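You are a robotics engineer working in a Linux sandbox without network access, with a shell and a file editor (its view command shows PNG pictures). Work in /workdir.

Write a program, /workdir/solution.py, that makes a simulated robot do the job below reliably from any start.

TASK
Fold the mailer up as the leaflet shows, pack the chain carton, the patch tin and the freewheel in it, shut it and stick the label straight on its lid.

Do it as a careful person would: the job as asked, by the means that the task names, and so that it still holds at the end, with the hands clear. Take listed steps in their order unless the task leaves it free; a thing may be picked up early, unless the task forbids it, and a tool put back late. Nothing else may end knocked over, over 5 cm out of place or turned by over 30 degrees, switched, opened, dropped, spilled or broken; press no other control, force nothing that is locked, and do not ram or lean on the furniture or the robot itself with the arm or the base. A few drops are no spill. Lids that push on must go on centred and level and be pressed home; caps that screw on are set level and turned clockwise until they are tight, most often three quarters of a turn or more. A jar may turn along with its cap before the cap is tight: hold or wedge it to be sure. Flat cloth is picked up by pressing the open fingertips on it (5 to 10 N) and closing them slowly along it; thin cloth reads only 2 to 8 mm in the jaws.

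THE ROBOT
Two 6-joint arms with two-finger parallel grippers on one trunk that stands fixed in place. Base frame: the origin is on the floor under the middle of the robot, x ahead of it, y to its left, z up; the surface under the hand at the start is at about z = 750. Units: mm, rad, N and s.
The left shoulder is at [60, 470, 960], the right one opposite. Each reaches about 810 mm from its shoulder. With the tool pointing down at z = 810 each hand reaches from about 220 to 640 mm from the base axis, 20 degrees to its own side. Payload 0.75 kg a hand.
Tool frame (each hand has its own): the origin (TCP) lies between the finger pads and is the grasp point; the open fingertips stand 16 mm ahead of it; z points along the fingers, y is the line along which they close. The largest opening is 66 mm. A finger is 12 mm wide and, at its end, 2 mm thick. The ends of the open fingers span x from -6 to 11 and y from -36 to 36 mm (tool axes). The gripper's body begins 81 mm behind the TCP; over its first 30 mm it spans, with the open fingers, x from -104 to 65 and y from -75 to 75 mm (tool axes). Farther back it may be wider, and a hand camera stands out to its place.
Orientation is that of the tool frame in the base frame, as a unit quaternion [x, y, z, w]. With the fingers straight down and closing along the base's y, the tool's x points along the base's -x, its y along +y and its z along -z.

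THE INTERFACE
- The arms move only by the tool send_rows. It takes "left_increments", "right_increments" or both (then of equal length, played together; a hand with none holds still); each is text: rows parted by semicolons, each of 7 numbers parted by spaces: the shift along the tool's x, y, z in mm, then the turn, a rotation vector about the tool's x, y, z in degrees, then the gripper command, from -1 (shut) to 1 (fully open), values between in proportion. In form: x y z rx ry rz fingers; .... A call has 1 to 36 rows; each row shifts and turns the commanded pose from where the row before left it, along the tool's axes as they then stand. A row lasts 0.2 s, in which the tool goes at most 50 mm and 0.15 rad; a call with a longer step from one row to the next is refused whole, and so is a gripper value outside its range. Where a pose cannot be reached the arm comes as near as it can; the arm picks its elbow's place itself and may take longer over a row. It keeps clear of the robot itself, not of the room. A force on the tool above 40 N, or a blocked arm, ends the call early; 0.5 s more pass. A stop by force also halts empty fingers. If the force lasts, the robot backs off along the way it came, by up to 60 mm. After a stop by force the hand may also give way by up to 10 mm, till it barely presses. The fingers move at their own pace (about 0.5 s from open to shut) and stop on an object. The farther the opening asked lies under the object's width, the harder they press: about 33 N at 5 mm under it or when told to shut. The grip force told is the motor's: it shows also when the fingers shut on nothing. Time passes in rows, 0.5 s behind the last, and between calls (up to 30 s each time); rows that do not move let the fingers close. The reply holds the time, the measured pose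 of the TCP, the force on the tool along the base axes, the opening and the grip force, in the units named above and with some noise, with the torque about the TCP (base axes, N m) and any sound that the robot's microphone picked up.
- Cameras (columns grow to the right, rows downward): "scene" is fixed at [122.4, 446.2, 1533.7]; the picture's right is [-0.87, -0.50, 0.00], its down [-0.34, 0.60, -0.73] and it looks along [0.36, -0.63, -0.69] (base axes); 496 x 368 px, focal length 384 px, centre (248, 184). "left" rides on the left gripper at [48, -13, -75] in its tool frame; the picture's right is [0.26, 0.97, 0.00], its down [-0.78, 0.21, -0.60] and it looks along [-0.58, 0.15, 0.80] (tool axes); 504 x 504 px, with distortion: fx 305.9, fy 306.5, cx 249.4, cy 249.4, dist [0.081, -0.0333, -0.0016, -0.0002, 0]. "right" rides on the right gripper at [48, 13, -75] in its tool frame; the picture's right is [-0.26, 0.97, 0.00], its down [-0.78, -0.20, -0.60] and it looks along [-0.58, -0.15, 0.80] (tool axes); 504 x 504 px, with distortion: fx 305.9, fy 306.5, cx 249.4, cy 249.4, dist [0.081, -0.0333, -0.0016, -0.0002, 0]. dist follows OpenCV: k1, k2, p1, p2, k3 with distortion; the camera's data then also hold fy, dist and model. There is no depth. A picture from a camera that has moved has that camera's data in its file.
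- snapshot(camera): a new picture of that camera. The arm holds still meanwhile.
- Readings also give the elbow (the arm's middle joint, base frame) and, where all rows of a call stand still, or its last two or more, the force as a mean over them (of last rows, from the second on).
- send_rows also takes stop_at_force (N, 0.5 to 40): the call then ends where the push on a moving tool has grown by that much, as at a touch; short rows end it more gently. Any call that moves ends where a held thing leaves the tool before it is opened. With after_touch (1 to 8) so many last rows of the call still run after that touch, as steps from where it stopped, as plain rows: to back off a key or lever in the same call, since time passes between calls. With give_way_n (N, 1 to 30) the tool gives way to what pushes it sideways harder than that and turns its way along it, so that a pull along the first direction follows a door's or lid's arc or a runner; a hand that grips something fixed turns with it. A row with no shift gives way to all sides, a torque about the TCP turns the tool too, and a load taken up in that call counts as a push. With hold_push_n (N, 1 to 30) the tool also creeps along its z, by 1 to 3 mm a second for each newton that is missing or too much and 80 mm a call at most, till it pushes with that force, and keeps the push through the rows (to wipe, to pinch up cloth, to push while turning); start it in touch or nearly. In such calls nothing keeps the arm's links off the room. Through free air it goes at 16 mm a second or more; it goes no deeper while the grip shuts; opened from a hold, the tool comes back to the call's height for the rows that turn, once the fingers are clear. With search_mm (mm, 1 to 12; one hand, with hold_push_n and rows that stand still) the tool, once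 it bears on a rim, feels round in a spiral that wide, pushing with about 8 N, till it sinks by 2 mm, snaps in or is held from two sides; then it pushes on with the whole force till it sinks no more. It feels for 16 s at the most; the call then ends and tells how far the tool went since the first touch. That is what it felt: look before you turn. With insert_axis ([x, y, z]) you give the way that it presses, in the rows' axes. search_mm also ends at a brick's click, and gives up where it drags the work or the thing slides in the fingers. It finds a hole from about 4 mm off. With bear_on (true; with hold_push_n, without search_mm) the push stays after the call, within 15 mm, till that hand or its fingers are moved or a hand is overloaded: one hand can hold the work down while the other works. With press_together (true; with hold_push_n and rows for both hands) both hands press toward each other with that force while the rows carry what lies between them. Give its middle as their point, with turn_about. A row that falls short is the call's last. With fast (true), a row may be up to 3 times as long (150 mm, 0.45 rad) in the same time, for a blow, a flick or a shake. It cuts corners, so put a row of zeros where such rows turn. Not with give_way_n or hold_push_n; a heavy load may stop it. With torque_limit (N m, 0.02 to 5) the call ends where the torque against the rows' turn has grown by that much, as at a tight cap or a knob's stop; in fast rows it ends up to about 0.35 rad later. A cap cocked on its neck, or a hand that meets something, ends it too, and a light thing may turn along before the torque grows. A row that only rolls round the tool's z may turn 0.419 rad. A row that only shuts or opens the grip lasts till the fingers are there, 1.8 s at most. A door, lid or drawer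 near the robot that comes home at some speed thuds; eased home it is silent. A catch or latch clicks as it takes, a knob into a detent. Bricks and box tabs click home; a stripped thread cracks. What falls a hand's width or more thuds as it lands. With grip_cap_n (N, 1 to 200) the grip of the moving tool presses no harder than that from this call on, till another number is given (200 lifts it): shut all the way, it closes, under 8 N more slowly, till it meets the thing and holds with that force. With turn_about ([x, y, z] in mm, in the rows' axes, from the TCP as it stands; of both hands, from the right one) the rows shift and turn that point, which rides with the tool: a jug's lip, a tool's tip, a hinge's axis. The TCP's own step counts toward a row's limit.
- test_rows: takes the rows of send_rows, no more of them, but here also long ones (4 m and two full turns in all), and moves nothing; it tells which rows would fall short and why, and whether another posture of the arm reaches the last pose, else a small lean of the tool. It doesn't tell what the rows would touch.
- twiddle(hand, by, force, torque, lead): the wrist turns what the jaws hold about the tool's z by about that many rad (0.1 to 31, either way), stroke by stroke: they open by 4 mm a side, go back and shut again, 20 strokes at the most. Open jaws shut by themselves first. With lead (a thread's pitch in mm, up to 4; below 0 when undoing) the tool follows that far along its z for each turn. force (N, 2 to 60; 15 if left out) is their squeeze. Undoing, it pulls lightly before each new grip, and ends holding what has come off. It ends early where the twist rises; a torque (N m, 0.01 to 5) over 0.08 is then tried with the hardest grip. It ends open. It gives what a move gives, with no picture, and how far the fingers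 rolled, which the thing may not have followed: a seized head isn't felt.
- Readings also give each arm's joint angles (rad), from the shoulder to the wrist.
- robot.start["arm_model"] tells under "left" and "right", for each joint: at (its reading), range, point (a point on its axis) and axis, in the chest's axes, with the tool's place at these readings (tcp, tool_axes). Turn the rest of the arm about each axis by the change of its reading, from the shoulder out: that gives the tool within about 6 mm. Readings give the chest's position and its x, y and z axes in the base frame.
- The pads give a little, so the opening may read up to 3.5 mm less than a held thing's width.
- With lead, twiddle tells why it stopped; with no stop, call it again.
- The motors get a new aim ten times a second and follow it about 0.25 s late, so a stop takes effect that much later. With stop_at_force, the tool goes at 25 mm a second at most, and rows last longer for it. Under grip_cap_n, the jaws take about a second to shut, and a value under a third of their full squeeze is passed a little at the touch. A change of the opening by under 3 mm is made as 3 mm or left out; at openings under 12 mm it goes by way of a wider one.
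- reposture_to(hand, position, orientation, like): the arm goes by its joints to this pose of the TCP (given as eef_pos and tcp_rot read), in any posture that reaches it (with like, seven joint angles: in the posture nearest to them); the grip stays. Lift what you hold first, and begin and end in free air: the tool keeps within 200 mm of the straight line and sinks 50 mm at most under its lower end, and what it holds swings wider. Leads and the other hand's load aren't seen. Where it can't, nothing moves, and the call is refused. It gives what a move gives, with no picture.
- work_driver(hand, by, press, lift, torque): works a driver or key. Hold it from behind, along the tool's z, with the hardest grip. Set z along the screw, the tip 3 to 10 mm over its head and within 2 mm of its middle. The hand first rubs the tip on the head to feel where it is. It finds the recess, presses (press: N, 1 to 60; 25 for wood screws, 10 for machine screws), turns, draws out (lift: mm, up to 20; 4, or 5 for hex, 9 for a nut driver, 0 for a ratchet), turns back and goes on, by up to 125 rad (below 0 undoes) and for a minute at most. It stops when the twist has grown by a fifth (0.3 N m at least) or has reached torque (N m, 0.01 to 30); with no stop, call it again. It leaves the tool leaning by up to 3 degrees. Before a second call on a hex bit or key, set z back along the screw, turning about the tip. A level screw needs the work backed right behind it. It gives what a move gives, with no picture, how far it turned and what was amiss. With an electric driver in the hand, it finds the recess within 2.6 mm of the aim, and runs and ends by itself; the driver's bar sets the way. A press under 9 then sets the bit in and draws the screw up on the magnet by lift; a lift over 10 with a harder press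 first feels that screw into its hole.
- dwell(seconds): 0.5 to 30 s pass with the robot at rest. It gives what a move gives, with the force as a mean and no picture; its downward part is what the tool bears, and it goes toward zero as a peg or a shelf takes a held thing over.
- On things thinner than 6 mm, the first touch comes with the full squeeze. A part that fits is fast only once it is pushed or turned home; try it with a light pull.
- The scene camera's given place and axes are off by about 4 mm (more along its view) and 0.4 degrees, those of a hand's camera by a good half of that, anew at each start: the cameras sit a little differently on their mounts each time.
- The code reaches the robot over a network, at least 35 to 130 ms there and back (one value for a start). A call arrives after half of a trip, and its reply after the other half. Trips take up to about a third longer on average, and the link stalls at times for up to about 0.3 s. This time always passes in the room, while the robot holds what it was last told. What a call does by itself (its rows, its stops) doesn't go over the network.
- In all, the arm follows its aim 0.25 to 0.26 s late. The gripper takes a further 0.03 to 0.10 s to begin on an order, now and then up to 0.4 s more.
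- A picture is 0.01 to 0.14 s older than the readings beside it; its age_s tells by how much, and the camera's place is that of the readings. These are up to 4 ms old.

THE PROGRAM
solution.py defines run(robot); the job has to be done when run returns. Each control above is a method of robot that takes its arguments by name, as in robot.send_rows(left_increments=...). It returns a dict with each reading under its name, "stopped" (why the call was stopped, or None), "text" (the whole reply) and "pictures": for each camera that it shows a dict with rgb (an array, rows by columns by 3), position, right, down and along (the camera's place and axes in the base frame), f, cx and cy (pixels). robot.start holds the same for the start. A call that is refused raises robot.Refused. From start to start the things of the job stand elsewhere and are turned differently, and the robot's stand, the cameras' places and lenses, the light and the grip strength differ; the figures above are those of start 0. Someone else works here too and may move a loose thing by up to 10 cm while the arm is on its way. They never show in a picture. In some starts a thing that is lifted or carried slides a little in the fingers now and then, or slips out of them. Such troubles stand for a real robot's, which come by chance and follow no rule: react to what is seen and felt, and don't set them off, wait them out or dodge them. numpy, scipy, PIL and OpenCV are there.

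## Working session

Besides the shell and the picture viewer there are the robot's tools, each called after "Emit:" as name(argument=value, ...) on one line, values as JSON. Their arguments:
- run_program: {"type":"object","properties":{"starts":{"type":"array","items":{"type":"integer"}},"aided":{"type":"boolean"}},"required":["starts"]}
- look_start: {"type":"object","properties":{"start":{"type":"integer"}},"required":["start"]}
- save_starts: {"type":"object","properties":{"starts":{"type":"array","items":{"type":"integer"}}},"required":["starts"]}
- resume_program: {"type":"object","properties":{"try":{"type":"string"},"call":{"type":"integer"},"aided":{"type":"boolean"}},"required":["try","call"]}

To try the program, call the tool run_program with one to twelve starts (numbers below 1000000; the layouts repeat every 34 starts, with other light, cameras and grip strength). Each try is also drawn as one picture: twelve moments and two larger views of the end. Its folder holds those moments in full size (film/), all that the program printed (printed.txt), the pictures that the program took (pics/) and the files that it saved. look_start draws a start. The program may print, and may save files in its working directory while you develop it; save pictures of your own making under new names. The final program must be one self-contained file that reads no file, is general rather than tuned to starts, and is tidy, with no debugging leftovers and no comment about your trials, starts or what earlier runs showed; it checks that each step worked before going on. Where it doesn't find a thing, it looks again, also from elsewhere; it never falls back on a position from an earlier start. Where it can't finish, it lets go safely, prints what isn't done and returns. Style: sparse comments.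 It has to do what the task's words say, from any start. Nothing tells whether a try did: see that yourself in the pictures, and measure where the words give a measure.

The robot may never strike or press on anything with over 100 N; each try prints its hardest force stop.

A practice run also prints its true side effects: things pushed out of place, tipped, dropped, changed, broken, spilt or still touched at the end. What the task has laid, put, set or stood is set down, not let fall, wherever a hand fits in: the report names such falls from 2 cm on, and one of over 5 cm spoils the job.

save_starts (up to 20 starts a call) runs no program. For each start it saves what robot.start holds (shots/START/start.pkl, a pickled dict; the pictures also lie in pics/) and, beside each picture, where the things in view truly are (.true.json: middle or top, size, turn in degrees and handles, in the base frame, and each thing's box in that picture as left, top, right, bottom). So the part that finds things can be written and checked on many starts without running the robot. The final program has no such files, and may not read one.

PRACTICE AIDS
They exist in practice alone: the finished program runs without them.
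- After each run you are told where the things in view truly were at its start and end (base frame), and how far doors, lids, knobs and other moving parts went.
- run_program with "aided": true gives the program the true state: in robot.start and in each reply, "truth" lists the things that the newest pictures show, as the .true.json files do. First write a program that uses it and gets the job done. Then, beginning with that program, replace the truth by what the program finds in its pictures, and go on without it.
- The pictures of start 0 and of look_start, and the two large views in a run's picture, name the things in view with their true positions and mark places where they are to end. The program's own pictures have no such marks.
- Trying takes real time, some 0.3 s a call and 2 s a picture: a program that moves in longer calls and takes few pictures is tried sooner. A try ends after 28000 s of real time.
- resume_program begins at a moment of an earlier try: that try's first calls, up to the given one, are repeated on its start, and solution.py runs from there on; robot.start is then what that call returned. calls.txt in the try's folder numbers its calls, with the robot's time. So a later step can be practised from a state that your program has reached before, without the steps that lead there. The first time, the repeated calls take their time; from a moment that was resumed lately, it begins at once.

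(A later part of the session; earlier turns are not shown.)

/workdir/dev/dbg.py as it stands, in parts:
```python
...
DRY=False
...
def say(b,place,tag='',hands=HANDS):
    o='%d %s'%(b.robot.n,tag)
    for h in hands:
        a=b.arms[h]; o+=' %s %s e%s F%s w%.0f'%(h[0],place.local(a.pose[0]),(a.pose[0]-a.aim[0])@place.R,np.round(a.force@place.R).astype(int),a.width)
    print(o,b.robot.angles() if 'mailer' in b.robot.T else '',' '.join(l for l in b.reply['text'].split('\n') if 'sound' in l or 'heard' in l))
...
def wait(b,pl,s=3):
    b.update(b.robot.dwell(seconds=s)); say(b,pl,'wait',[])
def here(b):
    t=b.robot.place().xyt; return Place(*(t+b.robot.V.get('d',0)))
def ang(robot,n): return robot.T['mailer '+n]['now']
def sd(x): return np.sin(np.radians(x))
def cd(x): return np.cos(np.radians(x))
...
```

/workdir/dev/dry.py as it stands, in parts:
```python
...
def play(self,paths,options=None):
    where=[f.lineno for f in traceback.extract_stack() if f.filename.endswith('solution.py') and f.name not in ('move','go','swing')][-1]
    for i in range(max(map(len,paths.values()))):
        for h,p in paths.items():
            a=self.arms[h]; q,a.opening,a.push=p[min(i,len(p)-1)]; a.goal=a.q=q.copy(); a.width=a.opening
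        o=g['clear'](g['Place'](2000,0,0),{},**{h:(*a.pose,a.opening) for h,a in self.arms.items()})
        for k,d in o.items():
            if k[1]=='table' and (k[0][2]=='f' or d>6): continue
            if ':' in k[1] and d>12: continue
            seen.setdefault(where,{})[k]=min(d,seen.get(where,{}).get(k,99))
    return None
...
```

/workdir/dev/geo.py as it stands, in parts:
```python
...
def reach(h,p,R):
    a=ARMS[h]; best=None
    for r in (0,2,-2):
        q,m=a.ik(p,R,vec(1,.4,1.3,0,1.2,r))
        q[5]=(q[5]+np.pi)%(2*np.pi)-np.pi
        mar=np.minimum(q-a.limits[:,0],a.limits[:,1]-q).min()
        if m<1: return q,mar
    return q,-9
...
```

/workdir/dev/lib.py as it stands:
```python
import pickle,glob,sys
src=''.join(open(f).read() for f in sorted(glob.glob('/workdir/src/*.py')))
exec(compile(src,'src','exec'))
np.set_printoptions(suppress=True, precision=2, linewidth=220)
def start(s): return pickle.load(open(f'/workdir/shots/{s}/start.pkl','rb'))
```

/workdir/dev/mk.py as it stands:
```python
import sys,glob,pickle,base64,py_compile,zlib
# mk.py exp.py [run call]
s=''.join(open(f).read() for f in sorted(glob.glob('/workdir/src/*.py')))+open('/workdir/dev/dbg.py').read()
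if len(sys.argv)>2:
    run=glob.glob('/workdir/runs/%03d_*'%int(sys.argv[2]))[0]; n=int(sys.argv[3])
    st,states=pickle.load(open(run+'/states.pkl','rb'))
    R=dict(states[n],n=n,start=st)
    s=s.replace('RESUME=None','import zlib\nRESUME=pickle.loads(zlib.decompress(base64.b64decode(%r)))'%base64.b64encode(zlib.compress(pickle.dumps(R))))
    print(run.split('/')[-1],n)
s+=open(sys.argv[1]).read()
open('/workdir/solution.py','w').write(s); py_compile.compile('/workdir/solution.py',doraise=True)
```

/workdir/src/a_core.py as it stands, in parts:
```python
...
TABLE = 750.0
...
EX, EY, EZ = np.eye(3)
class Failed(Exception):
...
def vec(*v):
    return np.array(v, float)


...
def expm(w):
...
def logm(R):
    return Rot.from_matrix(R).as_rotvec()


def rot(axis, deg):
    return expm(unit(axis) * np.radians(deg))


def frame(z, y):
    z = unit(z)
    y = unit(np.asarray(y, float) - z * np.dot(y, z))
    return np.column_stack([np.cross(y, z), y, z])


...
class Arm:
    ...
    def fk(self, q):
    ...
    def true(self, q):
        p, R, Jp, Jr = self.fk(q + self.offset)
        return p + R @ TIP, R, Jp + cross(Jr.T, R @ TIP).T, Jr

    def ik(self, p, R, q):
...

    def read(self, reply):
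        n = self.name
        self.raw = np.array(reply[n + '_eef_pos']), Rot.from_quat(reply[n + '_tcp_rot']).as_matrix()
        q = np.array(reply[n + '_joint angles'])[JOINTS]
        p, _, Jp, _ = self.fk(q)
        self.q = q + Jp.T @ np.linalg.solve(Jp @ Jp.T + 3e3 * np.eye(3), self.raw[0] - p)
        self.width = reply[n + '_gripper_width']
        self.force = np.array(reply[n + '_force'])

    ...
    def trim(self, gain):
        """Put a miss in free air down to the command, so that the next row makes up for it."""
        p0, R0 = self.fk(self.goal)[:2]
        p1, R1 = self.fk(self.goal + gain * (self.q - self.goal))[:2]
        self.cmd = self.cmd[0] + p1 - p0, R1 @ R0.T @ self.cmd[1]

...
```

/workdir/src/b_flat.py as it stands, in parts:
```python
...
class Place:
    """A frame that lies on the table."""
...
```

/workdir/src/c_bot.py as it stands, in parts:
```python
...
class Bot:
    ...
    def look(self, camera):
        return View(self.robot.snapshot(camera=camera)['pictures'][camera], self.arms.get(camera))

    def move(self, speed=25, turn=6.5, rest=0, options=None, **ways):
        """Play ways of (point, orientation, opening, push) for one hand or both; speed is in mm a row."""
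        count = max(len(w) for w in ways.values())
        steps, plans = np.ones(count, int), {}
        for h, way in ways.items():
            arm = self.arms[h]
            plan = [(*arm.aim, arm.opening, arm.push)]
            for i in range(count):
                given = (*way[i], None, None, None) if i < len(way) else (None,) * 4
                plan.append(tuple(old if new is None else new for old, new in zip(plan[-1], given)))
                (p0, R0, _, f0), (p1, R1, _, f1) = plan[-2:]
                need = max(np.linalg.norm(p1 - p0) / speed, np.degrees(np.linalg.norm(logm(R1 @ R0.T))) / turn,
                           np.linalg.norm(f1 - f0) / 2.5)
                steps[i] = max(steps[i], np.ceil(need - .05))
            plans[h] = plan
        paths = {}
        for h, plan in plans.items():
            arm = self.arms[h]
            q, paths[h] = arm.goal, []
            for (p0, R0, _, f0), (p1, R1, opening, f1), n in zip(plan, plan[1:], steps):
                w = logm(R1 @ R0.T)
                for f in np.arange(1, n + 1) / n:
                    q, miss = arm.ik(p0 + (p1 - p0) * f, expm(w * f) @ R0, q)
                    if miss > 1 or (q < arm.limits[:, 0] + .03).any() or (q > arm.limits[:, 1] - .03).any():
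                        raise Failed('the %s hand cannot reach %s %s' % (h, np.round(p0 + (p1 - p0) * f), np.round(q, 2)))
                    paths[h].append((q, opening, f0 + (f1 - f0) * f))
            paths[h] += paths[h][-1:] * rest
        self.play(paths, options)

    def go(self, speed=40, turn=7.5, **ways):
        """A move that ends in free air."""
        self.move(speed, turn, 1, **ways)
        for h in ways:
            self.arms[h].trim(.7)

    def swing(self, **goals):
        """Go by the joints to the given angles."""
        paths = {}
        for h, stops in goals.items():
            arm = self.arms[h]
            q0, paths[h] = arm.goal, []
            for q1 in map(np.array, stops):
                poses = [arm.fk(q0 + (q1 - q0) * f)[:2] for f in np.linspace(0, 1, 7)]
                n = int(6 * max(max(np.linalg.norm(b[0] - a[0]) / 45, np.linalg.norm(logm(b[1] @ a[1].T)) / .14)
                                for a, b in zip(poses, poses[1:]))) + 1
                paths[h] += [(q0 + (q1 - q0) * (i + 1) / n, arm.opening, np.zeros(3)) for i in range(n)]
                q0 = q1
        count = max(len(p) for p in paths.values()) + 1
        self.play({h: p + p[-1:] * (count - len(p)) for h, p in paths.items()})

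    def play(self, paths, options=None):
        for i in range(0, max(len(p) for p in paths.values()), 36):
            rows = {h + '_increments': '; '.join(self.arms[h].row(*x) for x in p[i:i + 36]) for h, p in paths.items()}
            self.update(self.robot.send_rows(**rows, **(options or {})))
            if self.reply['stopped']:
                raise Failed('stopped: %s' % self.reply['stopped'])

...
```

```bash
cd /workdir; python3 - <<'E'
s=open('src/a_core.py').read()
s=s.replace('''    def read(self, reply):''','''    def posture(self, p, R):
        """Joint angles for a pose, with the elbow up and the wrist unflipped; None if out of reach."""
        for roll in (0, 2, -2):
            q, miss = self.ik(p, R, vec(np.arctan2(*(p - self.points[0])[1::-1]), .4, 1.3, 0, 1.2, roll))
            if q[4] < 0:
                q[3:] = q[3] + np.pi, -q[4], q[5] + np.pi
            q[3:] = (q[3:] + np.pi) % (2 * np.pi) - np.pi
            if miss < 1 and self.within(q):
                return q
        return None

    def within(self, q):
        return (q > self.limits[:, 0] + .03).all() and (q < self.limits[:, 1] - .03).all()

    def read(self, reply):''')
open('src/a_core.py','w').write(s)
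s=open('src/c_bot.py').read()
s=s.replace("if miss > 1 or (q < arm.limits[:, 0] + .03).any() or (q > arm.limits[:, 1] - .03).any():","if miss > 1 or not arm.within(q):")
s=s.replace('''    def play(self, paths, options=None):''','''    def hop(self, height, **goals):
        """Go to poses (point, orientation, opening) by way of a height over the table."""
        paths = {}
        for h, (p, R, opening) in goals.items():
            arm = self.arms[h]
            p0, R0 = arm.aim
            up, over = (np.r_[x[:2], max(x[2], TABLE + height)] for x in (p0, p))
            q = arm.posture(over, R)
            if q is None:
                raise Failed('the %s hand cannot reach %s' % (h, np.round(over)))
            path = self.line(h, arm.goal, [(None, None, None, 0 * EZ), (up,)], 30)
            arm_up = path[-1][0]
            path += [(x, opening, 0 * EZ) for x in self.by_joints(arm, arm_up, q)]
            paths[h] = path + self.line(h, q, [(p, R, opening, 0 * EZ)], 25, 0 * EZ)
        count = max(len(p) for p in paths.values()) + 1
        self.play({h: p + p[-1:] * (count - len(p)) for h, p in paths.items()})
        for h in goals:
            self.arms[h].trim(.7)

    def line(self, hand, q, way, speed, push=None):
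        arm = self.arms[hand]
        plan = self.plan((*arm.true(q)[:2], arm.opening, arm.push if push is None else push), way, len(way))
        return self.follow(arm, q, plan, self.steps(plan, speed, 7.5))

    @staticmethod
    def plan(first, way, count):
        plan = [first]
        for i in range(count):
            given = (*way[i], None, None, None) if i < len(way) else (None,) * 4
            plan.append(tuple(old if new is None else new for old, new in zip(plan[-1], given)))
        return plan

    @staticmethod
    def steps(plan, speed, turn):
        return [max(1, int(np.ceil(max(np.linalg.norm(p1 - p0) / speed, np.degrees(np.linalg.norm(logm(R1 @ R0.T))) / turn,
                                       np.linalg.norm(f1 - f0) / 3) - .05)))
                for (p0, R0, _, f0), (p1, R1, _, f1) in zip(plan, plan[1:])]

    @staticmethod
    def follow(arm, q, plan, steps):
        path = []
        for (p0, R0, w0, f0), (p1, R1, w1, f1), n in zip(plan, plan[1:], steps):
            turn = logm(R1 @ R0.T)
            for f in np.arange(1, n + 1) / n:
                q, miss = arm.ik(p0 + (p1 - p0) * f, expm(turn * f) @ R0, q)
                if miss > 1 or not arm.within(q):
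                    raise Failed('the %s hand cannot reach %s %s' % (arm.name, np.round(p0 + (p1 - p0) * f), np.round(q, 2)))
                path.append((q, w0 + (w1 - w0) * f, f0 + (f1 - f0) * f))
        return path

    @staticmethod
    def by_joints(arm, q0, q1):
        poses = [arm.fk(q0 + (q1 - q0) * f)[:2] for f in np.linspace(0, 1, 7)]
        n = int(6 * max(max(np.linalg.norm(b[0] - a[0]) / 45, np.linalg.norm(logm(b[1] @ a[1].T)) / .14)
                        for a, b in zip(poses, poses[1:]))) + 1
        return [q0 + (q1 - q0) * (i + 1) / n for i in range(n)]

    def play(self, paths, options=None):''')
a=s.index("        count = max(len(w) for w in ways.values())"); e=s.index("    def go(self")
s=s[:a]+'''        count = max(len(w) for w in ways.values())
        plans = {h: self.plan((*self.arms[h].aim, self.arms[h].opening, self.arms[h].push), way, count) for h, way in ways.items()}
        steps = np.max([self.steps(plan, speed, turn) for plan in plans.values()], 0)
        paths = {h: self.follow(self.arms[h], self.arms[h].goal, plan, steps) for h, plan in plans.items()}
        self.play({h: p + p[-1:] * rest for h, p in paths.items()}, options)

'''+s[e:]
a=s.index("                poses = [arm.fk(q0 + (q1 - q0) * f)[:2] for f in np.linspace(0, 1, 7)]\n                n ="); e=s.index("                q0 = q1")
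s=s[:a]+"                paths[h] += [(q, arm.opening, 0 * EZ) for q in self.by_joints(arm, q0, q1)]\n"+s[e:]
open('src/c_bot.py','w').write(s)
s=open('dev/dbg.py').read()
s+='''
def tool(pl,du,dv,roll): return pl.R@expm(np.radians(vec(-dv,du,0)))@rot(EZ,roll)@frame(-EZ,-EX)
def hold(b,h,p,R,w=0,f=17,height=40):
    b.hop(height,**{h:(p+12*EZ,R,w)}); b.move(**{h:[(p,),(None,None,None,-f*EZ)]},speed=8)
'''
open('dev/dbg.py','w').write(s)
s=open('dev/dry.py').read().replace("('move','go','swing')","('move','go','swing','hop','hold')")
open('dev/dry.py','w').write(s)
E
cat > dev/e24.py <<'E'
@guarded
def run(b,robot,V):
    pl=here(b)
    W=lambda *p: pl(p); D=lambda *d: pl.R@vec(*d)
    def S(a,r=52): return W(-8,-56.5-r*cd(a)-4*sd(a),max(4,1.3+r*sd(a)-4*cd(a)))
    b.hop(120,right=(W(200,-100,120),tool(pl,35,8,-93),0))
    hold(b,'left',W(-28,25,5),tool(pl,-41,10,139),height=120)
    b.hop(100,right=(S(25,70),tool(pl,35,8,-93),0))
    for a in (60,90,105,120,135,150):
        b.move(right=[(S(a-15),),(S(a),None,None,a/25*D(0,sd(a),cd(a)))],speed=4,rest=1); say(b,pl,'sweep %d'%a,['right'])
        if a==120: b.look('scene')
    wait(b,pl,15); b.look('scene')
    b.move(right=[(S(a,55),None,None,0*EZ) for a in (135,120,105,90,75)],speed=8); say(b,pl,'back',['right'])
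    b.go(right=[(W(60,-90,120),)]); say(b,pl,'off',[])
E
python3 dev/mk.py dev/e24.py 36 121 && python3 dev/dry.py
```

```text
036_start19 121
```

Emit:
resume_program(try="036_start19", call=121, aided=true)

```text
start 19: the program ran to its end; ended at 232 s after 29 calls; force stops 0; side effects: spares box is still touched; picture: runs/038_start19/film.png
truly, at the start (base frame, mm): mailer middle [372.0, -137.0, 751.0], turned -95.0 degrees; chain carton middle [560.0, 206.0, 759.0], turned 68.0 degrees; mailer inside top [376.0, -137.0, 753.0], turned -95.0 degrees; patch tin middle [429.0, 210.0, 758.0], turned 79.0 degrees; freewheel middle [348.0, 291.0, 758.0], turned 173.0 degrees; mailer left inner wall middle [390.0, 56.0, 751.0], turned to 0.0 degrees (shut 90.0, open 0.0); mailer left wall top middle [387.0, 22.0, 751.0], turned to 0.0 degrees (shut 90.0, open 0.0); mailer left outer wall middle [383.0, -13.0, 751.0], turned to -0.0 degrees (shut 90.0, open 0.0); mailer left front ear middle [296.0, -14.0, 751.0], turned to -0.0 degrees (shut 90.0, open 0.0); mailer front wall middle [284.0, -129.0, 751.0], turned to 0.0 degrees (shut 90.0, open 0.0); mailer right front ear middle [275.0, -243.0, 751.0], turned to -0.0 degrees (shut 90.0, open 0.0); mailer left back ear middle [469.0, -31.0, 751.0], turned to 0.0 degrees (shut 90.0, open 0.0); mailer right outer wall middle [360.0, -261.0, 751.0], turned to -0.0 degrees (shut 90.0, open 0.0); mailer back wall middle [460.0, -145.0, 751.0], turned to -0.0 degrees (shut 90.0, open 0.0); mailer right wall top middle [357.0, -296.0, 751.0], turned to 0.0 degrees (shut 90.0, open 0.0); mailer right back ear middle [447.0, -260.0, 751.0], turned to 0.0 degrees (shut 90.0, open 0.0)
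truly, at the end (base frame, mm): mailer middle [386.0, -7.0, 751.0], turned -81.0 degrees; chain carton middle [564.0, 212.0, 759.0], turned 71.0 degrees; mailer inside top [390.0, -7.0, 753.0], turned -81.0 degrees; patch tin middle [436.0, 235.0, 758.0], turned 73.0 degrees; freewheel middle [348.0, 291.0, 758.0], turned 173.0 degrees; mailer back wall middle [473.0, 6.0, 751.0], turned to 0.0 degrees (shut 90.0, open 0.0); mailer left outer wall middle [367.0, 116.0, 752.0], turned to 0.0 degrees (shut 90.0, open 0.0); mailer left back ear middle [454.0, 120.0, 752.0], turned to 0.3 degrees (shut 90.0, open 0.0); mailer right front ear middle [334.0, -123.0, 785.0], turned to 47.8 degrees (shut 90.0, open 0.0); mailer front wall middle [306.0, -20.0, 771.0], turned to 37.9 degrees (shut 90.0, open 0.0); mailer left front ear middle [289.0, 94.0, 770.0], turned to 0.2 degrees (shut 90.0, open 0.0); mailer left inner wall middle [357.0, 185.0, 752.0], turned to 0.1 degrees (shut 90.0, open 0.0); mailer lid middle [559.0, 19.0, 752.0], turned to -0.0 degrees (shut 90.0, open 0.0); mailer right outer wall middle [405.0, -131.0, 752.0], turned to 0.8 degrees (shut 90.0, open 0.0); mailer left lid wing middle [543.0, 123.0, 752.0], turned to 0.9 degrees (shut 90.0, open 0.0); mailer right back ear middle [489.0, -108.0, 752.0], turned to 0.1 degrees (shut 90.0, open 0.0)
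truly, parts that move: mailer left inner wall turns from 90 (shut) to 0 (open) degrees: 0 at the start, 0 to 0.1 on the way, 0.1 at the end; mailer left wall top turns from 90 (shut) to 0 (open) degrees: 0 at the start, 0 to 0 on the way, 0 at the end; mailer left outer wall turns from 90 (shut) to 0 (open) degrees: -0 at the start, -0 to -0 on the way, 0 at the end; mailer left front ear turns from 90 (shut) to 0 (open) degrees: -0 at the start, -0 to 0.2 on the way, 0.2 at the end; mailer front wall turns from 90 (shut) to 0 (open) degrees: 0 at the start, 0 to 38 on the way, 37.9 at the end; mailer right front ear turns from 90 (shut) to 0 (open) degrees: -0 at the start, -0 to 48.1 on the way, 47.8 at the end; mailer left back ear turns from 90 (shut) to 0 (open) degrees: 0 at the start, 0 to 0.3 on the way, 0.3 at the end; mailer right outer wall turns from 90 (shut) to 0 (open) degrees: -0 at the start, -0 to 0.8 on the way, 0.8 at the end
133 sweep 60 r [ -9.5 -80.   49.7] e[-1.5  5.9  5.4] F[ 3 -2  1] w0 [386 -7 751 y-81 t0] FW38 RFE48 
135 sweep 90 r [ -7.5 -52.6  58.2] e[0.5 7.9 4.9] F[ 5 -7  2] w0 [386 -7 751 y-81 t0] FW38 RFE48 
137 sweep 105 r [ -5.6 -39.9  56.2] e[2.4 7.  3.7] F[ 5 -8  2] w0 [386 -7 751 y-81 t0] FW38 RFE48 
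139 sweep 120 r [ -4.3 -26.2  49.9] e[3.7 7.8 1.6] F[ 6 -8  2] w0 [386 -7 751 y-81 t0] FW38 RFE48 
142 sweep 135 r [ -3.8 -16.2  39.5] e[ 4.1  6.4 -1.4] F[ 6 -9  2] w0 [386 -7 751 y-81 t0] FW38 RFE48 
144 sweep 150 r [ -3.3 -10.2  27.7] e[ 4.7  3.3 -3.1] F[ 5 -9  2] w0 [386 -7 751 y-81 t0] FW38 RFE48 
145 wait [386 -7 751 y-81 t0] FW38 RFE48 
148 back r [ -7.5 -72.   53.7] e[0.5 2.6 0.3] F[-6  9 -5] w0 [386 -7 751 y-81 t0] FW38 RFE48 
150 off [386 -7 751 y-81 t0] FW38 RFE48
```

```bash
cd /workdir; cat > dev/e24.py <<'E'
@guarded
def run(b,robot,V):
    pl=here(b)
    W=lambda *p: pl(p); D=lambda *d: pl.R@vec(*d)
    def S(a):
        if a<90: return W(-8,-56.5-63*cd(a)-np.interp(a,[60,90],[8,3]),max(5,1.3+63*sd(a)-20))
        return W(-8,-56.5-46*cd(a)-3*sd(a),1.3+46*sd(a)-3*cd(a))
    b.hop(100,right=(S(30)+D(0,-10,0),tool(pl,35,8,-93),0))
    for a in (45,60,75,90,105,120,135,150):
        b.move(right=[(S(a-8),),(S(a),None,None,a/40*D(0,sd(a),cd(a)))],speed=4,rest=1); say(b,pl,'sweep %d'%a,['right'])
        if a==120: b.look('scene')
    wait(b,pl,15); b.look('scene')
    b.move(right=[(S(a),None,None,0*EZ) for a in (135,120,105,90,75)],speed=8); say(b,pl,'back',['right'])
    b.go(right=[(W(20,-90,120),)]); say(b,pl,'off',[])
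E
python3 dev/mk.py dev/e24.py 38 150 && python3 dev/dry.py
```

```text
038_start19 150
```

Emit:
resume_program(try="038_start19", call=150, aided=true)

```text
start 19: the program ran to its end; ended at 246 s after 14 calls; force stops 1, the hardest at 40 N; side effects: spares box front is still touched; picture: runs/039_start19/film.png
truly, at the start (base frame, mm): mailer middle [372.0, -137.0, 751.0], turned -95.0 degrees; chain carton middle [560.0, 206.0, 759.0], turned 68.0 degrees; mailer inside top [376.0, -137.0, 753.0], turned -95.0 degrees; patch tin middle [429.0, 210.0, 758.0], turned 79.0 degrees; freewheel middle [348.0, 291.0, 758.0], turned 173.0 degrees; mailer left inner wall middle [390.0, 56.0, 751.0], turned to 0.0 degrees (shut 90.0, open 0.0); mailer left wall top middle [387.0, 22.0, 751.0], turned to 0.0 degrees (shut 90.0, open 0.0); mailer left outer wall middle [383.0, -13.0, 751.0], turned to -0.0 degrees (shut 90.0, open 0.0); mailer left front ear middle [296.0, -14.0, 751.0], turned to -0.0 degrees (shut 90.0, open 0.0); mailer front wall middle [284.0, -129.0, 751.0], turned to 0.0 degrees (shut 90.0, open 0.0); mailer right front ear middle [275.0, -243.0, 751.0], turned to -0.0 degrees (shut 90.0, open 0.0); mailer left back ear middle [469.0, -31.0, 751.0], turned to 0.0 degrees (shut 90.0, open 0.0); mailer right outer wall middle [360.0, -261.0, 751.0], turned to -0.0 degrees (shut 90.0, open 0.0); mailer back wall middle [460.0, -145.0, 751.0], turned to -0.0 degrees (shut 90.0, open 0.0); mailer right wall top middle [357.0, -296.0, 751.0], turned to 0.0 degrees (shut 90.0, open 0.0); mailer right back ear middle [447.0, -260.0, 751.0], turned to 0.0 degrees (shut 90.0, open 0.0)
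truly, at the end (base frame, mm): mailer middle [430.0, 5.0, 752.0], turned -78.0 degrees; chain carton middle [568.0, 232.0, 759.0], turned 80.0 degrees; patch tin middle [457.0, 245.0, 758.0], turned 91.0 degrees; freewheel middle [348.0, 291.0, 758.0], turned 173.0 degrees; mailer front wall middle [360.0, -10.0, 779.0], turned to 62.3 degrees (shut 90.0, open 0.0); mailer left outer wall middle [403.0, 127.0, 752.0], turned to 0.2 degrees (shut 90.0, open 0.0); mailer left front ear middle [336.0, 102.0, 778.0], turned to -0.9 degrees (shut 90.0, open 0.0); mailer back wall middle [516.0, 24.0, 751.0], turned to 0.0 degrees (shut 90.0, open 0.0); mailer left back ear middle [490.0, 136.0, 752.0], turned to 1.2 degrees (shut 90.0, open 0.0); mailer left inner wall middle [388.0, 195.0, 753.0], turned to 0.0 degrees (shut 90.0, open 0.0); mailer right outer wall middle [456.0, -117.0, 752.0], turned to 0.4 degrees (shut 90.0, open 0.0); mailer right back ear middle [539.0, -89.0, 752.0], turned to 0.1 degrees (shut 90.0, open 0.0); mailer lid middle [600.0, 42.0, 751.0], turned to -0.0 degrees (shut 90.0, open 0.0); mailer left lid wing middle [578.0, 145.0, 752.0], turned to 1.1 degrees (shut 90.0, open 0.0); mailer right inner wall middle [471.0, -185.0, 752.0], turned to 0.4 degrees (shut 90.0, open 0.0); mailer right lid wing middle [623.0, -61.0, 752.0], turned to 0.4 degrees (shut 90.0, open 0.0)
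truly, parts that move: mailer left inner wall turns from 90 (shut) to 0 (open) degrees: 0 at the start, 0 to 0.1 on the way, 0 at the end; mailer left wall top turns from 90 (shut) to 0 (open) degrees: 0 at the start, 0 to 0 on the way, 0 at the end; mailer left outer wall turns from 90 (shut) to 0 (open) degrees: -0 at the start, -0 to 2.4 on the way, 0.2 at the end; mailer left front ear turns from 90 (shut) to 0 (open) degrees: -0 at the start, -0.9 to 0.2 on the way, -0.9 at the end; mailer front wall turns from 90 (shut) to 0 (open) degrees: 0 at the start, 0 to 101 on the way, 62.3 at the end; mailer right front ear turns from 90 (shut) to 0 (open) degrees: -0 at the start, -0 to 48.1 on the way, 45.7 at the end; mailer left back ear turns from 90 (shut) to 0 (open) degrees: 0 at the start, 0 to 2.3 on the way, 1.2 at the end; mailer right outer wall turns from 90 (shut) to 0 (open) degrees: -0 at the start, -9.5 to 0.8 on the way, 0.4 at the end
154 sweep 45 r [ -13.4 -113.    32.9] e[-5.4 -3.9  7.1] F[  7 -11   5] w0 [390 -6 751 y-81 t0] FW51 RFE48 
156 sweep 60 r [-12.1 -93.4  45. ] e[-4.1  2.6  9.1] F[ 2 -6  0] w0 [390 -6 751 y-81 t0] FW70 RFE48 
158 sweep 75 r [-11.5 -75.2  49.9] e[-3.5  3.1  7.8] F[  3 -10   6] w0 [390 -6 751 y-81 t0] FW86 RFE48 
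160 sweep 90 r [-11.9 -65.   51.4] e[-3.9 -5.5  4.1] F[ 10 -21   7] w0 [391 -6 753 y-81 t1] FW96 RFE48 ROW-3 
162 sweep 105 r [-13.8 -55.6  54.4] e[-5.8 -8.1  7.9] F[ 13 -26  15] w0 [394 -5 755 y-81 t2] FW101 LBE2 LLW2 LOW2 RFE47 ROW-10 
FAILED stopped: stopped in row 5 (right hand): the force on the tool passed its limit at 40 N (the readings are from after the stop); the commanded pose is now the measured one
```

```bash
cd /workdir; cat > dev/e25.py <<'E'
@guarded
def run(b,robot,V):
    pl=here(b)
    W=lambda *p: pl(p); D=lambda *d: pl.R@vec(*d)
    def F(u,z,du,dv,w,v=-88):
        R=tool(pl,du,dv,0); return (W(u,v,z)+R[:,1]*w/2,R,w)
    b.go(right=[F(155,45,30,0,60),F(155,5,30,0,60)])
    b.move(right=[F(130,5,30,0,60),F(115,14,20,-8,50),F(100,26,8,-18,35),F(96,34,0,-25,16,-82)],speed=6); say(b,pl,'up',['right'])
    def P(a,e=90,r=24,l=41): return W(90+l*cd(e),-56.5-r*cd(a)+l*sd(e)*sd(a),1.3+r*sd(a)+l*sd(e)*cd(a))
    R=tool(pl,0,-25,0)
    b.move(right=[(P(0)+5*R[:,2],R,0)],rest=5,options=dict(grip_cap_n=25)); say(b,pl,'pinch',['right'])
    for a0 in (0,30,60):
        way=[]
        for a in np.linspace(a0+10,a0+30,3):
            R=tool(pl,0,min(a-25,0),0); way.append((P(a)+5*R[:,2],R,0,min(a/5,8)*D(0,.25,-1)))
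        b.move(right=way,speed=5); say(b,pl,'lift %d'%a,['right'])
    b.look('scene')
    pl=here(b)
    b.hop(60,left=(W(-70,0,12),tool(pl,-41,10,139),0)); b.move(left=[(W(-70,0,5),),(None,None,None,-17*EZ)],speed=8)
    for e0 in (90,45,0):
        way=[]
        for e in np.linspace(e0-15,e0-45,3):
            R=tool(pl,0,0,e-90); way.append((P(90,e)+5*R[:,2],R,0,8*max(sd(e),0)*-EZ))
        b.move(right=way,speed=8,options=dict(grip_cap_n=200)); say(b,pl,'roll %d'%e,['right'])
    wait(b,pl,2)
    b.move(right=[(None,None,50)],rest=2); b.go(right=[(W(130,-90,120),)]); say(b,pl,'off',[]); wait(b,pl,3)
E
python3 dev/mk.py dev/e25.py 33 73 && python3 dev/dry.py
```

```text
033_start19 73
FAILED the right hand cannot reach [ 305. -151.  770.] [ 0.9  0.5  1.9 -0.1  0.8  3.1]
```

```bash
cd /workdir; python3 - <<'E'
s=open('dev/e25.py').read()
s=s.replace("R=tool(pl,du,dv,0); return (W(u,v,z)+R[:,1]*w/2,R,w)","R=tool(pl,du,dv,180); return (W(u,v,z)-R[:,1]*w/2,R,w)")
s=s.replace("b.go(right=[F(155,45,30,0,60),F(155,5,30,0,60)])","b.hop(70,right=F(155,5,30,8,60))").replace("F(130,5,30,0,60),F(115,14,20,-8,50),F(100,26,8,-18,35),F(96,34,0,-25,16,-82)","F(130,5,30,8,60),F(115,14,20,0,50),F(100,26,8,-8,35),F(96,34,0,-14,16,-82)")
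s=s.replace("tool(pl,0,-25,0)","tool(pl,0,-14,180)").replace("tool(pl,0,min(a-25,0),0)","tool(pl,0,min(a-14,0),180)").replace("tool(pl,0,0,e-90)","tool(pl,0,0,e+90)")
s=s.replace("    b.hop(70,","    b.move(left=[(None,None,None,0*EZ),(W(-40,-25,15),),(W(-20,-25,15),),(W(-20,-25,5),),(None,None,None,-17*EZ)],speed=10)\n    b.hop(70,")
s=s.replace("    b.hop(60,left=(W(-70,0,12),tool(pl,-41,10,139),0)); b.move(left=[(W(-70,0,5),),(None,None,None,-17*EZ)],speed=8)\n","")
s=s.replace("W(-20,-25,","W(-40,-10,")
open('dev/e25.py','w').write(s)
E
python3 dev/mk.py dev/e25.py 33 73 && python3 dev/dry.py
```

```text
033_start19 73
FAILED the right hand cannot reach [ 295. -154.  820.]
```

```bash
cd /workdir; cat > tmp/a.py <<'E'
exec(open('/workdir/dev/geo.py').read())
pl=Place(380,-30,-np.pi/2); a=ARMS['right']
np.set_printoptions(precision=2,suppress=True)
for p in ((130,-88,70),(130,-88,15)):
  for t in ((30,8,180),(30,8,160),(30,0,160),(20,8,160),(30,0,0),(0,0,0),(0,-14,180),(0,0,-110)):
    print(p,t,a.posture(pl(p),tool(pl,*t)))
E
python3 tmp/a.py
```

```text
(130, -88, 70) (30, 8, 180) None
(130, -88, 70) (30, 8, 160) [ 0.67  0.26  2.18  0.87  0.66 -2.82]
(130, -88, 70) (30, 0, 160) [ 0.73  0.2   2.27  0.93  0.48 -2.86]
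(130, -88, 70) (20, 8, 160) [ 0.75  0.27  2.08  0.54  0.72 -2.45]
(130, -88, 70) (30, 0, 0) [ 0.71  0.22  2.25  0.92  0.5  -0.08]
(130, -88, 70) (0, 0, 0) [0.92 0.34 1.91 0.   0.9  0.92]
(130, -88, 70) (0, -14, 180) [ 1.06  0.27  2.05 -0.33  0.72 -1.85]
(130, -88, 70) (0, 0, -110) [0.92 0.32 1.94 0.   0.88 2.84]
(130, -88, 15) (30, 8, 180) [0.67 0.42 2.2  1.08 0.56 2.86]
(130, -88, 15) (30, 8, 160) None
(130, -88, 15) (30, 0, 160) None
(130, -88, 15) (20, 8, 160) [ 0.75  0.41  2.1   0.67  0.59 -2.6 ]
(130, -88, 15) (30, 0, 0) [ 0.71  0.39  2.26  1.25  0.41 -0.44]
(130, -88, 15) (0, 0, 0) [0.92 0.46 1.94 0.   0.74 0.92]
(130, -88, 15) (0, -14, 180) [ 1.06  0.41  2.08 -0.4   0.57 -1.75]
(130, -88, 15) (0, 0, -110) [0.92 0.45 1.97 0.   0.73 2.84]
```

```bash
cd /workdir; sed -i 's/R=tool(pl,du,dv,180)/R=tool(pl,du,dv,180-du)/; s/,30,8,60/,22,8,60/g; s/F(115,14,20,0,50)/F(115,14,15,0,50)/' dev/e25.py; python3 dev/mk.py dev/e25.py 33 73 && python3 dev/dry.py
```

```text
033_start19 73
```

Emit:
resume_program(try="033_start19", call=73, aided=true)

```text
start 19: the program ran to its end; ended at 167 s after 27 calls; force stops 0; side effects: spares box is still touched; picture: runs/040_start19/film.png
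truly, at the start (base frame, mm): mailer middle [372.0, -137.0, 751.0], turned -95.0 degrees; chain carton middle [560.0, 206.0, 759.0], turned 68.0 degrees; mailer inside top [376.0, -137.0, 753.0], turned -95.0 degrees; patch tin middle [429.0, 210.0, 758.0], turned 79.0 degrees; freewheel middle [348.0, 291.0, 758.0], turned 173.0 degrees; mailer left inner wall middle [390.0, 56.0, 751.0], turned to 0.0 degrees (shut 90.0, open 0.0); mailer left wall top middle [387.0, 22.0, 751.0], turned to 0.0 degrees (shut 90.0, open 0.0); mailer left outer wall middle [383.0, -13.0, 751.0], turned to -0.0 degrees (shut 90.0, open 0.0); mailer left front ear middle [296.0, -14.0, 751.0], turned to -0.0 degrees (shut 90.0, open 0.0); mailer front wall middle [284.0, -129.0, 751.0], turned to 0.0 degrees (shut 90.0, open 0.0); mailer right front ear middle [275.0, -243.0, 751.0], turned to -0.0 degrees (shut 90.0, open 0.0); mailer left back ear middle [469.0, -31.0, 751.0], turned to 0.0 degrees (shut 90.0, open 0.0); mailer right outer wall middle [360.0, -261.0, 751.0], turned to -0.0 degrees (shut 90.0, open 0.0); mailer back wall middle [460.0, -145.0, 751.0], turned to -0.0 degrees (shut 90.0, open 0.0); mailer right wall top middle [357.0, -296.0, 751.0], turned to 0.0 degrees (shut 90.0, open 0.0); mailer right back ear middle [447.0, -260.0, 751.0], turned to 0.0 degrees (shut 90.0, open 0.0)
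truly, at the end (base frame, mm): mailer middle [389.0, -29.0, 751.0], turned -84.0 degrees; chain carton middle [560.0, 206.0, 759.0], turned 68.0 degrees; mailer inside top [393.0, -29.0, 753.0], turned -84.0 degrees; patch tin middle [437.0, 237.0, 758.0], turned 74.0 degrees; freewheel middle [348.0, 291.0, 758.0], turned 173.0 degrees; mailer front wall middle [313.0, -37.0, 775.0], turned to 50.1 degrees (shut 90.0, open 0.0); mailer left outer wall middle [377.0, 95.0, 752.0], turned to 0.7 degrees (shut 90.0, open 0.0); mailer left front ear middle [301.0, 78.0, 774.0], turned to -3.4 degrees (shut 90.0, open 0.0); mailer left wall top middle [373.0, 130.0, 752.0], turned to 0.3 degrees (shut 90.0, open 0.0); mailer back wall middle [477.0, -20.0, 751.0], turned to 0.0 degrees (shut 90.0, open 0.0); mailer right front ear middle [323.0, -151.0, 773.0], turned to -5.7 degrees (shut 90.0, open 0.0); mailer left back ear middle [464.0, 94.0, 752.0], turned to 1.1 degrees (shut 90.0, open 0.0); mailer left inner wall middle [370.0, 164.0, 753.0], turned to 0.1 degrees (shut 90.0, open 0.0); mailer right outer wall middle [402.0, -153.0, 752.0], turned to 0.2 degrees (shut 90.0, open 0.0); mailer right wall top middle [405.0, -188.0, 752.0], turned to 0.2 degrees (shut 90.0, open 0.0); mailer right inner wall middle [408.0, -222.0, 752.0], turned to -0.1 degrees (shut 90.0, open 0.0)
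truly, parts that move: mailer left inner wall turns from 90 (shut) to 0 (open) degrees: 0 at the start, 0 to 0.1 on the way, 0.1 at the end; mailer left wall top turns from 90 (shut) to 0 (open) degrees: 0 at the start, 0 to 0.3 on the way, 0.3 at the end; mailer left outer wall turns from 90 (shut) to 0 (open) degrees: -0 at the start, -0 to 1.3 on the way, 0.7 at the end; mailer left front ear turns from 90 (shut) to 0 (open) degrees: -0 at the start, -3.4 to 0.4 on the way, -3.4 at the end; mailer front wall turns from 90 (shut) to 0 (open) degrees: 0 at the start, 0 to 59.8 on the way, 50.1 at the end; mailer right front ear turns from 90 (shut) to 0 (open) degrees: -0 at the start, -5.7 to 92.4 on the way, -5.7 at the end; mailer left back ear turns from 90 (shut) to 0 (open) degrees: 0 at the start, 0 to 1.1 on the way, 1.1 at the end; mailer right outer wall turns from 90 (shut) to 0 (open) degrees: -0 at the start, -0 to 0.4 on the way, 0.2 at the end
79 up r [ 89.8 -82.4  34.6] e[ 1.8 -0.4  0.6] F[ 8 -3  2] w17 [384 -27 751 y-93 t0] RFE75 
81 pinch r [ 89.6 -81.2  35.8] e[-0.4 -1.9 -1.7] F[-10   4  -3] w2 [384 -29 752 y-92 t0] RFE86 
83 lift 30 r [ 90.4 -63.5  40.9] e[ 0.4 -6.8 -2.9] F[  9 -12   4] w2 [387 -28 751 y-89 t0] FW15 RFE90 
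85 lift 60 r [ 90.2 -44.4  40.6] e[  0.2 -11.4   3. ] F[ 14 -19  17] w3 [395 -24 751 y-84 t0] FW17 RFE92 
87 lift 90 r [90.8 -9.6 31.1] e[ 0.8  5.9 10.8] F[ 9 -5 19] w2 [396 -24 751 y-84 t0] FW60 RFE84 
90 roll 45 r [113.9 -35.   19.6] e[-5.  -7.5 -0.7] F[-10   5  -3] w3 [396 -24 751 y-83 t0]  
92 roll 0 r [126.6 -59.8  18.9] e[-4.4 -3.3 -1.4] F[-12   9 -10] w3 [393 -27 753 y-83 t1]  
94 roll -45 r [118.2 -86.7  19.1] e[-0.8 -1.2 -1.2] F[ -8   8 -10] w2 [390 -29 753 y-84 t1]  
95 wait [390 -29 753 y-84 t1]  
99 off [389 -29 751 y-84 t0]  
100 wait [389 -29 751 y-84 t0]
```

```bash
cd /workdir; cat > dev/e26.py <<'E'
@guarded
def run(b,robot,V):
    b.look('scene'); pl=here(b)
    W=lambda *p: pl(p); D=lambda *d: pl.R@vec(*d)
    def S(a):
        if a<90: return W(-8,-56.5-63*cd(a)-np.interp(a,[60,90],[8,3]),max(5,1.3+63*sd(a)-24))
        return W(-8,-56.5-43*cd(a)-3*sd(a),1.3+43*sd(a)-3*cd(a))
    b.hop(130,right=(W(200,-100,130),tool(pl,35,8,-93),0))
    hold(b,'left',W(-28,25,5),tool(pl,-41,10,139),height=60)
    b.hop(100,right=(S(45)+D(0,-10,0),tool(pl,35,8,-93),0))
    for a in (60,90,120,135,150):
        b.move(right=[(S(a-15),),(S(a),None,None,a/30*D(0,sd(a),cd(a)))],speed=4,rest=1); say(b,pl,'sweep %d'%a,['right'])
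    b.look('scene'); wait(b,pl,15)
    b.move(right=[(S(a),None,None,0*EZ) for a in (135,120,105,90,75)],speed=8); say(b,pl,'back',['right'])
    b.go(right=[(W(20,-90,120),)]); b.look('scene'); say(b,pl,'off',[])
E
python3 dev/mk.py dev/e26.py 40 100 && python3 dev/dry.py
```

```text
040_start19 100
```

Emit:
resume_program(try="040_start19", call=100, aided=true)

```text
start 19: the program ran to its end; ended at 220 s after 28 calls; force stops 0; side effects: spares box is still touched; picture: runs/041_start19/film.png
truly, at the start (base frame, mm): mailer middle [372.0, -137.0, 751.0], turned -95.0 degrees; chain carton middle [560.0, 206.0, 759.0], turned 68.0 degrees; mailer inside top [376.0, -137.0, 753.0], turned -95.0 degrees; patch tin middle [429.0, 210.0, 758.0], turned 79.0 degrees; freewheel middle [348.0, 291.0, 758.0], turned 173.0 degrees; mailer left inner wall middle [390.0, 56.0, 751.0], turned to 0.0 degrees (shut 90.0, open 0.0); mailer left wall top middle [387.0, 22.0, 751.0], turned to 0.0 degrees (shut 90.0, open 0.0); mailer left outer wall middle [383.0, -13.0, 751.0], turned to -0.0 degrees (shut 90.0, open 0.0); mailer left front ear middle [296.0, -14.0, 751.0], turned to -0.0 degrees (shut 90.0, open 0.0); mailer front wall middle [284.0, -129.0, 751.0], turned to 0.0 degrees (shut 90.0, open 0.0); mailer right front ear middle [275.0, -243.0, 751.0], turned to -0.0 degrees (shut 90.0, open 0.0); mailer left back ear middle [469.0, -31.0, 751.0], turned to 0.0 degrees (shut 90.0, open 0.0); mailer right outer wall middle [360.0, -261.0, 751.0], turned to -0.0 degrees (shut 90.0, open 0.0); mailer back wall middle [460.0, -145.0, 751.0], turned to -0.0 degrees (shut 90.0, open 0.0); mailer right wall top middle [357.0,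 -296.0, 751.0], turned to 0.0 degrees (shut 90.0, open 0.0); mailer right back ear middle [447.0, -260.0, 751.0], turned to 0.0 degrees (shut 90.0, open 0.0)
truly, at the end (base frame, mm): mailer middle [399.0, -25.0, 751.0], turned -85.0 degrees; chain carton middle [560.0, 206.0, 759.0], turned 68.0 degrees; mailer inside top [403.0, -24.0, 753.0], turned -85.0 degrees; patch tin middle [438.0, 237.0, 758.0], turned 74.0 degrees; freewheel middle [348.0, 291.0, 758.0], turned 173.0 degrees; label middle [484.0, -493.0, 825.0], turned -111.0 degrees; mailer back wall middle [487.0, -17.0, 751.0], turned to 0.0 degrees (shut 90.0, open 0.0); mailer left outer wall middle [388.0, 100.0, 752.0], turned to 0.0 degrees (shut 90.0, open 0.0); mailer front wall middle [341.0, -30.0, 783.0], turned to 87.0 degrees (shut 90.0, open 0.0); mailer left back ear middle [475.0, 97.0, 752.0], turned to 1.0 degrees (shut 90.0, open 0.0); mailer left front ear middle [326.0, 84.0, 781.0], turned to -11.8 degrees (shut 90.0, open 0.0); mailer right front ear middle [349.0, -144.0, 781.0], turned to -5.2 degrees (shut 90.0, open 0.0); mailer left inner wall middle [382.0, 169.0, 752.0], turned to 0.1 degrees (shut 90.0, open 0.0); mailer lid middle [573.0, -10.0, 752.0], turned to -0.0 degrees (shut 90.0, open 0.0); mailer left lid wing middle [564.0, 95.0, 752.0], turned to 0.9 degrees (shut 90.0, open 0.0); mailer right outer wall middle [410.0, -149.0, 752.0], turned to 0.8 degrees (shut 90.0, open 0.0)
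truly, parts that move: mailer left inner wall turns from 90 (shut) to 0 (open) degrees: 0 at the start, 0 to 0.1 on the way, 0.1 at the end; mailer left wall top turns from 90 (shut) to 0 (open) degrees: 0 at the start, 0 to 0 on the way, 0 at the end; mailer left outer wall turns from 90 (shut) to 0 (open) degrees: -0 at the start, -0 to 1.3 on the way, 0 at the end; mailer left front ear turns from 90 (shut) to 0 (open) degrees: -0 at the start, -26.9 to 0.4 on the way, -11.8 at the end; mailer front wall turns from 90 (shut) to 0 (open) degrees: 0 at the start, 0 to 146.1 on the way, 87 at the end; mailer right front ear turns from 90 (shut) to 0 (open) degrees: -0 at the start, -43.6 to 92.4 on the way, -5.2 at the end; mailer left back ear turns from 90 (shut) to 0 (open) degrees: 0 at the start, 0 to 1.1 on the way, 1 at the end; mailer right outer wall turns from 90 (shut) to 0 (open) degrees: -0 at the start, -0 to 0.8 on the way, 0.8 at the end
113 sweep 60 r [-14.  -90.8  44.2] e[-6.   5.2 12.4] F[ 2 -5  6] w0 [399 -24 751 y-85 t0] FW67 LFE-3 RFE-3 
115 sweep 90 r [-10.9 -52.1  47.1] e[-2.9  7.4  2.8] F[ 3 -9  6] w0 [399 -24 751 y-85 t0] FW104 LFE-3 RFE-3 
117 sweep 120 r [ -8.  -29.9  38.7] e[-0.   7.7 -1.4] F[  5 -10   4] w0 [399 -24 751 y-85 t0] FW126 LFE-3 RFE-3 
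119 sweep 135 r [ -7.7 -22.4  33. ] e[ 0.3  5.8 -0.8] F[  6 -12   6] w0 [399 -24 751 y-85 t0] FW134 LFE-3 RFE-3 
121 sweep 150 r [ -9.3 -18.5  28.6] e[-1.3  2.3  3.3] F[  5 -11  12] w0 [399 -24 751 y-85 t0] FW142 LFE-14 RFE-17 
123 wait [399 -24 751 y-85 t0] FW146 LFE-27 RFE-28 
125 back r [ -8.2 -72.8  36.6] e[-0.2  5.5 -1.6] F[-6  6 -4] w0 [399 -25 751 y-85 t0] FW94 LFE-12 RFE-5 
128 off [399 -25 751 y-85 t0] FW87 LFE-12 RFE-5
```

```bash
cd /workdir; grep -n "119" dev/e1[1-7].py | cut -c1-220; for r in 024 025 026 027 028 029; do echo == $r; grep -i "FW\|front" runs/${r}_start19/printed.txt | cut -c1-150 | head -8; done; grep -o "grip_cap_n=[a-z0-9]*" dev/e1[1-7].py | sort | uniq
```

```text
dev/e11.py:13:    b.move(right=[(T(-119,0),None,None,D(0,2,-4)),(None,None,None,D(0,4,-3))],speed=3); say(b,pl,'push',['right']); b.look('right')
dev/e12.py:14:    b.move(right=[(T(-119,0),None,None,D(0,4,-3)),(None,None,None,D(0,7,-3))],left=[(None,),(None,None,None,D(0,-2,-15))],speed=3); say(b,pl,'push',['right'])
dev/e14.py:34:    lift(b,robot,(40,-119.3,1.2),(0,1,0),63,R,R[:,1]*33,66,6,'front wall')
dev/e15.py:35:    lift(b,robot,(40,-119.3,1.2),(0,1,0),63,R,3,'front wall')
dev/e16.py:37:    lift(b,robot,(40,-119.3,1.2),(0,1,0),63,R,3,'front wall')
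== 024
== 025
== 026
73 right front ear r [144.6 -84.    1. ] e[ 0.1 -2.   1. ] F[13 -6  5] w0 [379 -30 751 y-91 t0]  
125 front wall r [ 40.7 -85.7   5.6] e[-0.8  0.8  0.7] F[  8 -10   3] w66 [380 -29 751 y-90 t0]  
== 027
right front ear z0.9 d-4.2 h0.0 w66| z0.9 d-3.9 h0.0 w63| z0.9 d-3.5 h0.0 w61| z1.5 d0.8 h0.5 w52| z1.6 d1.2 h0.5 w50| z2.0 d1.1 h1.0 w46| z3.1 d1.7 h
front wall z0.6 d-4.3 h0.0 w66| z0.7 d-2.5 h0.0 w54| z1.3 d0.9 h0.0 w46| z1.7 d3.3 h0.0 w37| z1.8 d3.4 h0.0 w37| z2.0 d4.9 h0.1 w34| z9.1 d20.9 h0.0 w
== 028
right front ear 0.0 0.9 -5.4 w66 F2,-20| 0.0 1.0 -5.1 w64 F8,-13| 0.0 1.0 -3.6 w61 F3,0| 0.3 1.4 0.3 w50 F0,5| 1.5 1.5 0.6 w48 F0,6| 1.6 1.5 0.6 w47 F
== 029
dev/e15.py:grip_cap_n=
dev/e16.py:grip_cap_n=
```

```bash
cd /workdir; cat > dev/e27.py <<'E'
@guarded
def run(b,robot,V):
    pl=here(b)
    W=lambda *p: pl(p); D=lambda *d: pl.R@vec(*d)
    hold(b,'left',W(5,-25,5),tool(pl,-41,10,139))
    for cap,sp in ((7,2.5),(10,2.5),(10,8),(14,4)):
        pl=here(b); e=W(28,-119.3,0); n=D(0,1,0); R=tool(pl,0,-8,-90); off=29*R[:,1]*np.sign(R[:,1]@n)-4*n; r=63
        b.hop(45,right=(e+off+10*EZ,R,58))
        b.move(right=[(e+off-1*EZ,),(None,None,None,-4*EZ)],speed=4)
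        b.move(right=[(None,None,0,-2*EZ+.7*cap*n)],left=[(None,None,None,-16*EZ-.5*cap*n)],rest=5,options=dict(grip_cap_n=cap)); say(b,pl,'closed',['right'])
        way=[(e+off,None,None,cap*n)]+[(e+off+r*sd(a)*EZ+r*(1-cd(a))*n,) for a in np.linspace(7,35,5)]
        b.move(right=way,speed=sp); say(b,pl,'pried %d'%cap,['right'])
        b.move(right=[(None,None,66,0*EZ),(e+off-8*n+50*EZ,)],left=[(None,None,None,-17*EZ)],speed=10,options=dict(grip_cap_n=200)); say(b,pl,'off',[])
        if not DRY and ang(robot,'front wall')>8: break
E
python3 dev/mk.py dev/e27.py 22 59 && python3 dev/dry.py
```

```text
022_start19 59
DRY b.hop(45,right=(e+off+10*EZ,R,58)) -> l:rail|r:cam 4 l:rail|r:f+ 8 l:rail|r:rail 9
DRY b.move(right=[(e+off-1*EZ,),(None,None,None,-4*EZ)],speed=4) -> l:rail|r:cam 4 l:rail|r:rail 9
DRY b.move(right=[(None,None,0,-2*EZ+.7*cap*n)],left=[(None,None,None,-16* -> l:rail|r:cam 5 l:rail|r:rail 9
DRY b.move(right=way,speed=sp); say(b,pl,'pried %d'%cap,['right']) -> l:rail|r:cam -0 l:rail|r:rail 9
DRY b.move(right=[(None,None,66,0*EZ),(e+off-8*n+50*EZ,)],left=[(None,None -> l:rail|r:cam 3 l:rail|r:f+ 4
```

```bash
cd /workdir; sed -i 's/W(5,-25,5)/W(-5,-10,5)/; s/W(28,-119.3,0)/W(32,-119.3,0)/' dev/e27.py; python3 dev/mk.py dev/e27.py 22 59 && python3 dev/dry.py
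```

```text
022_start19 59
```

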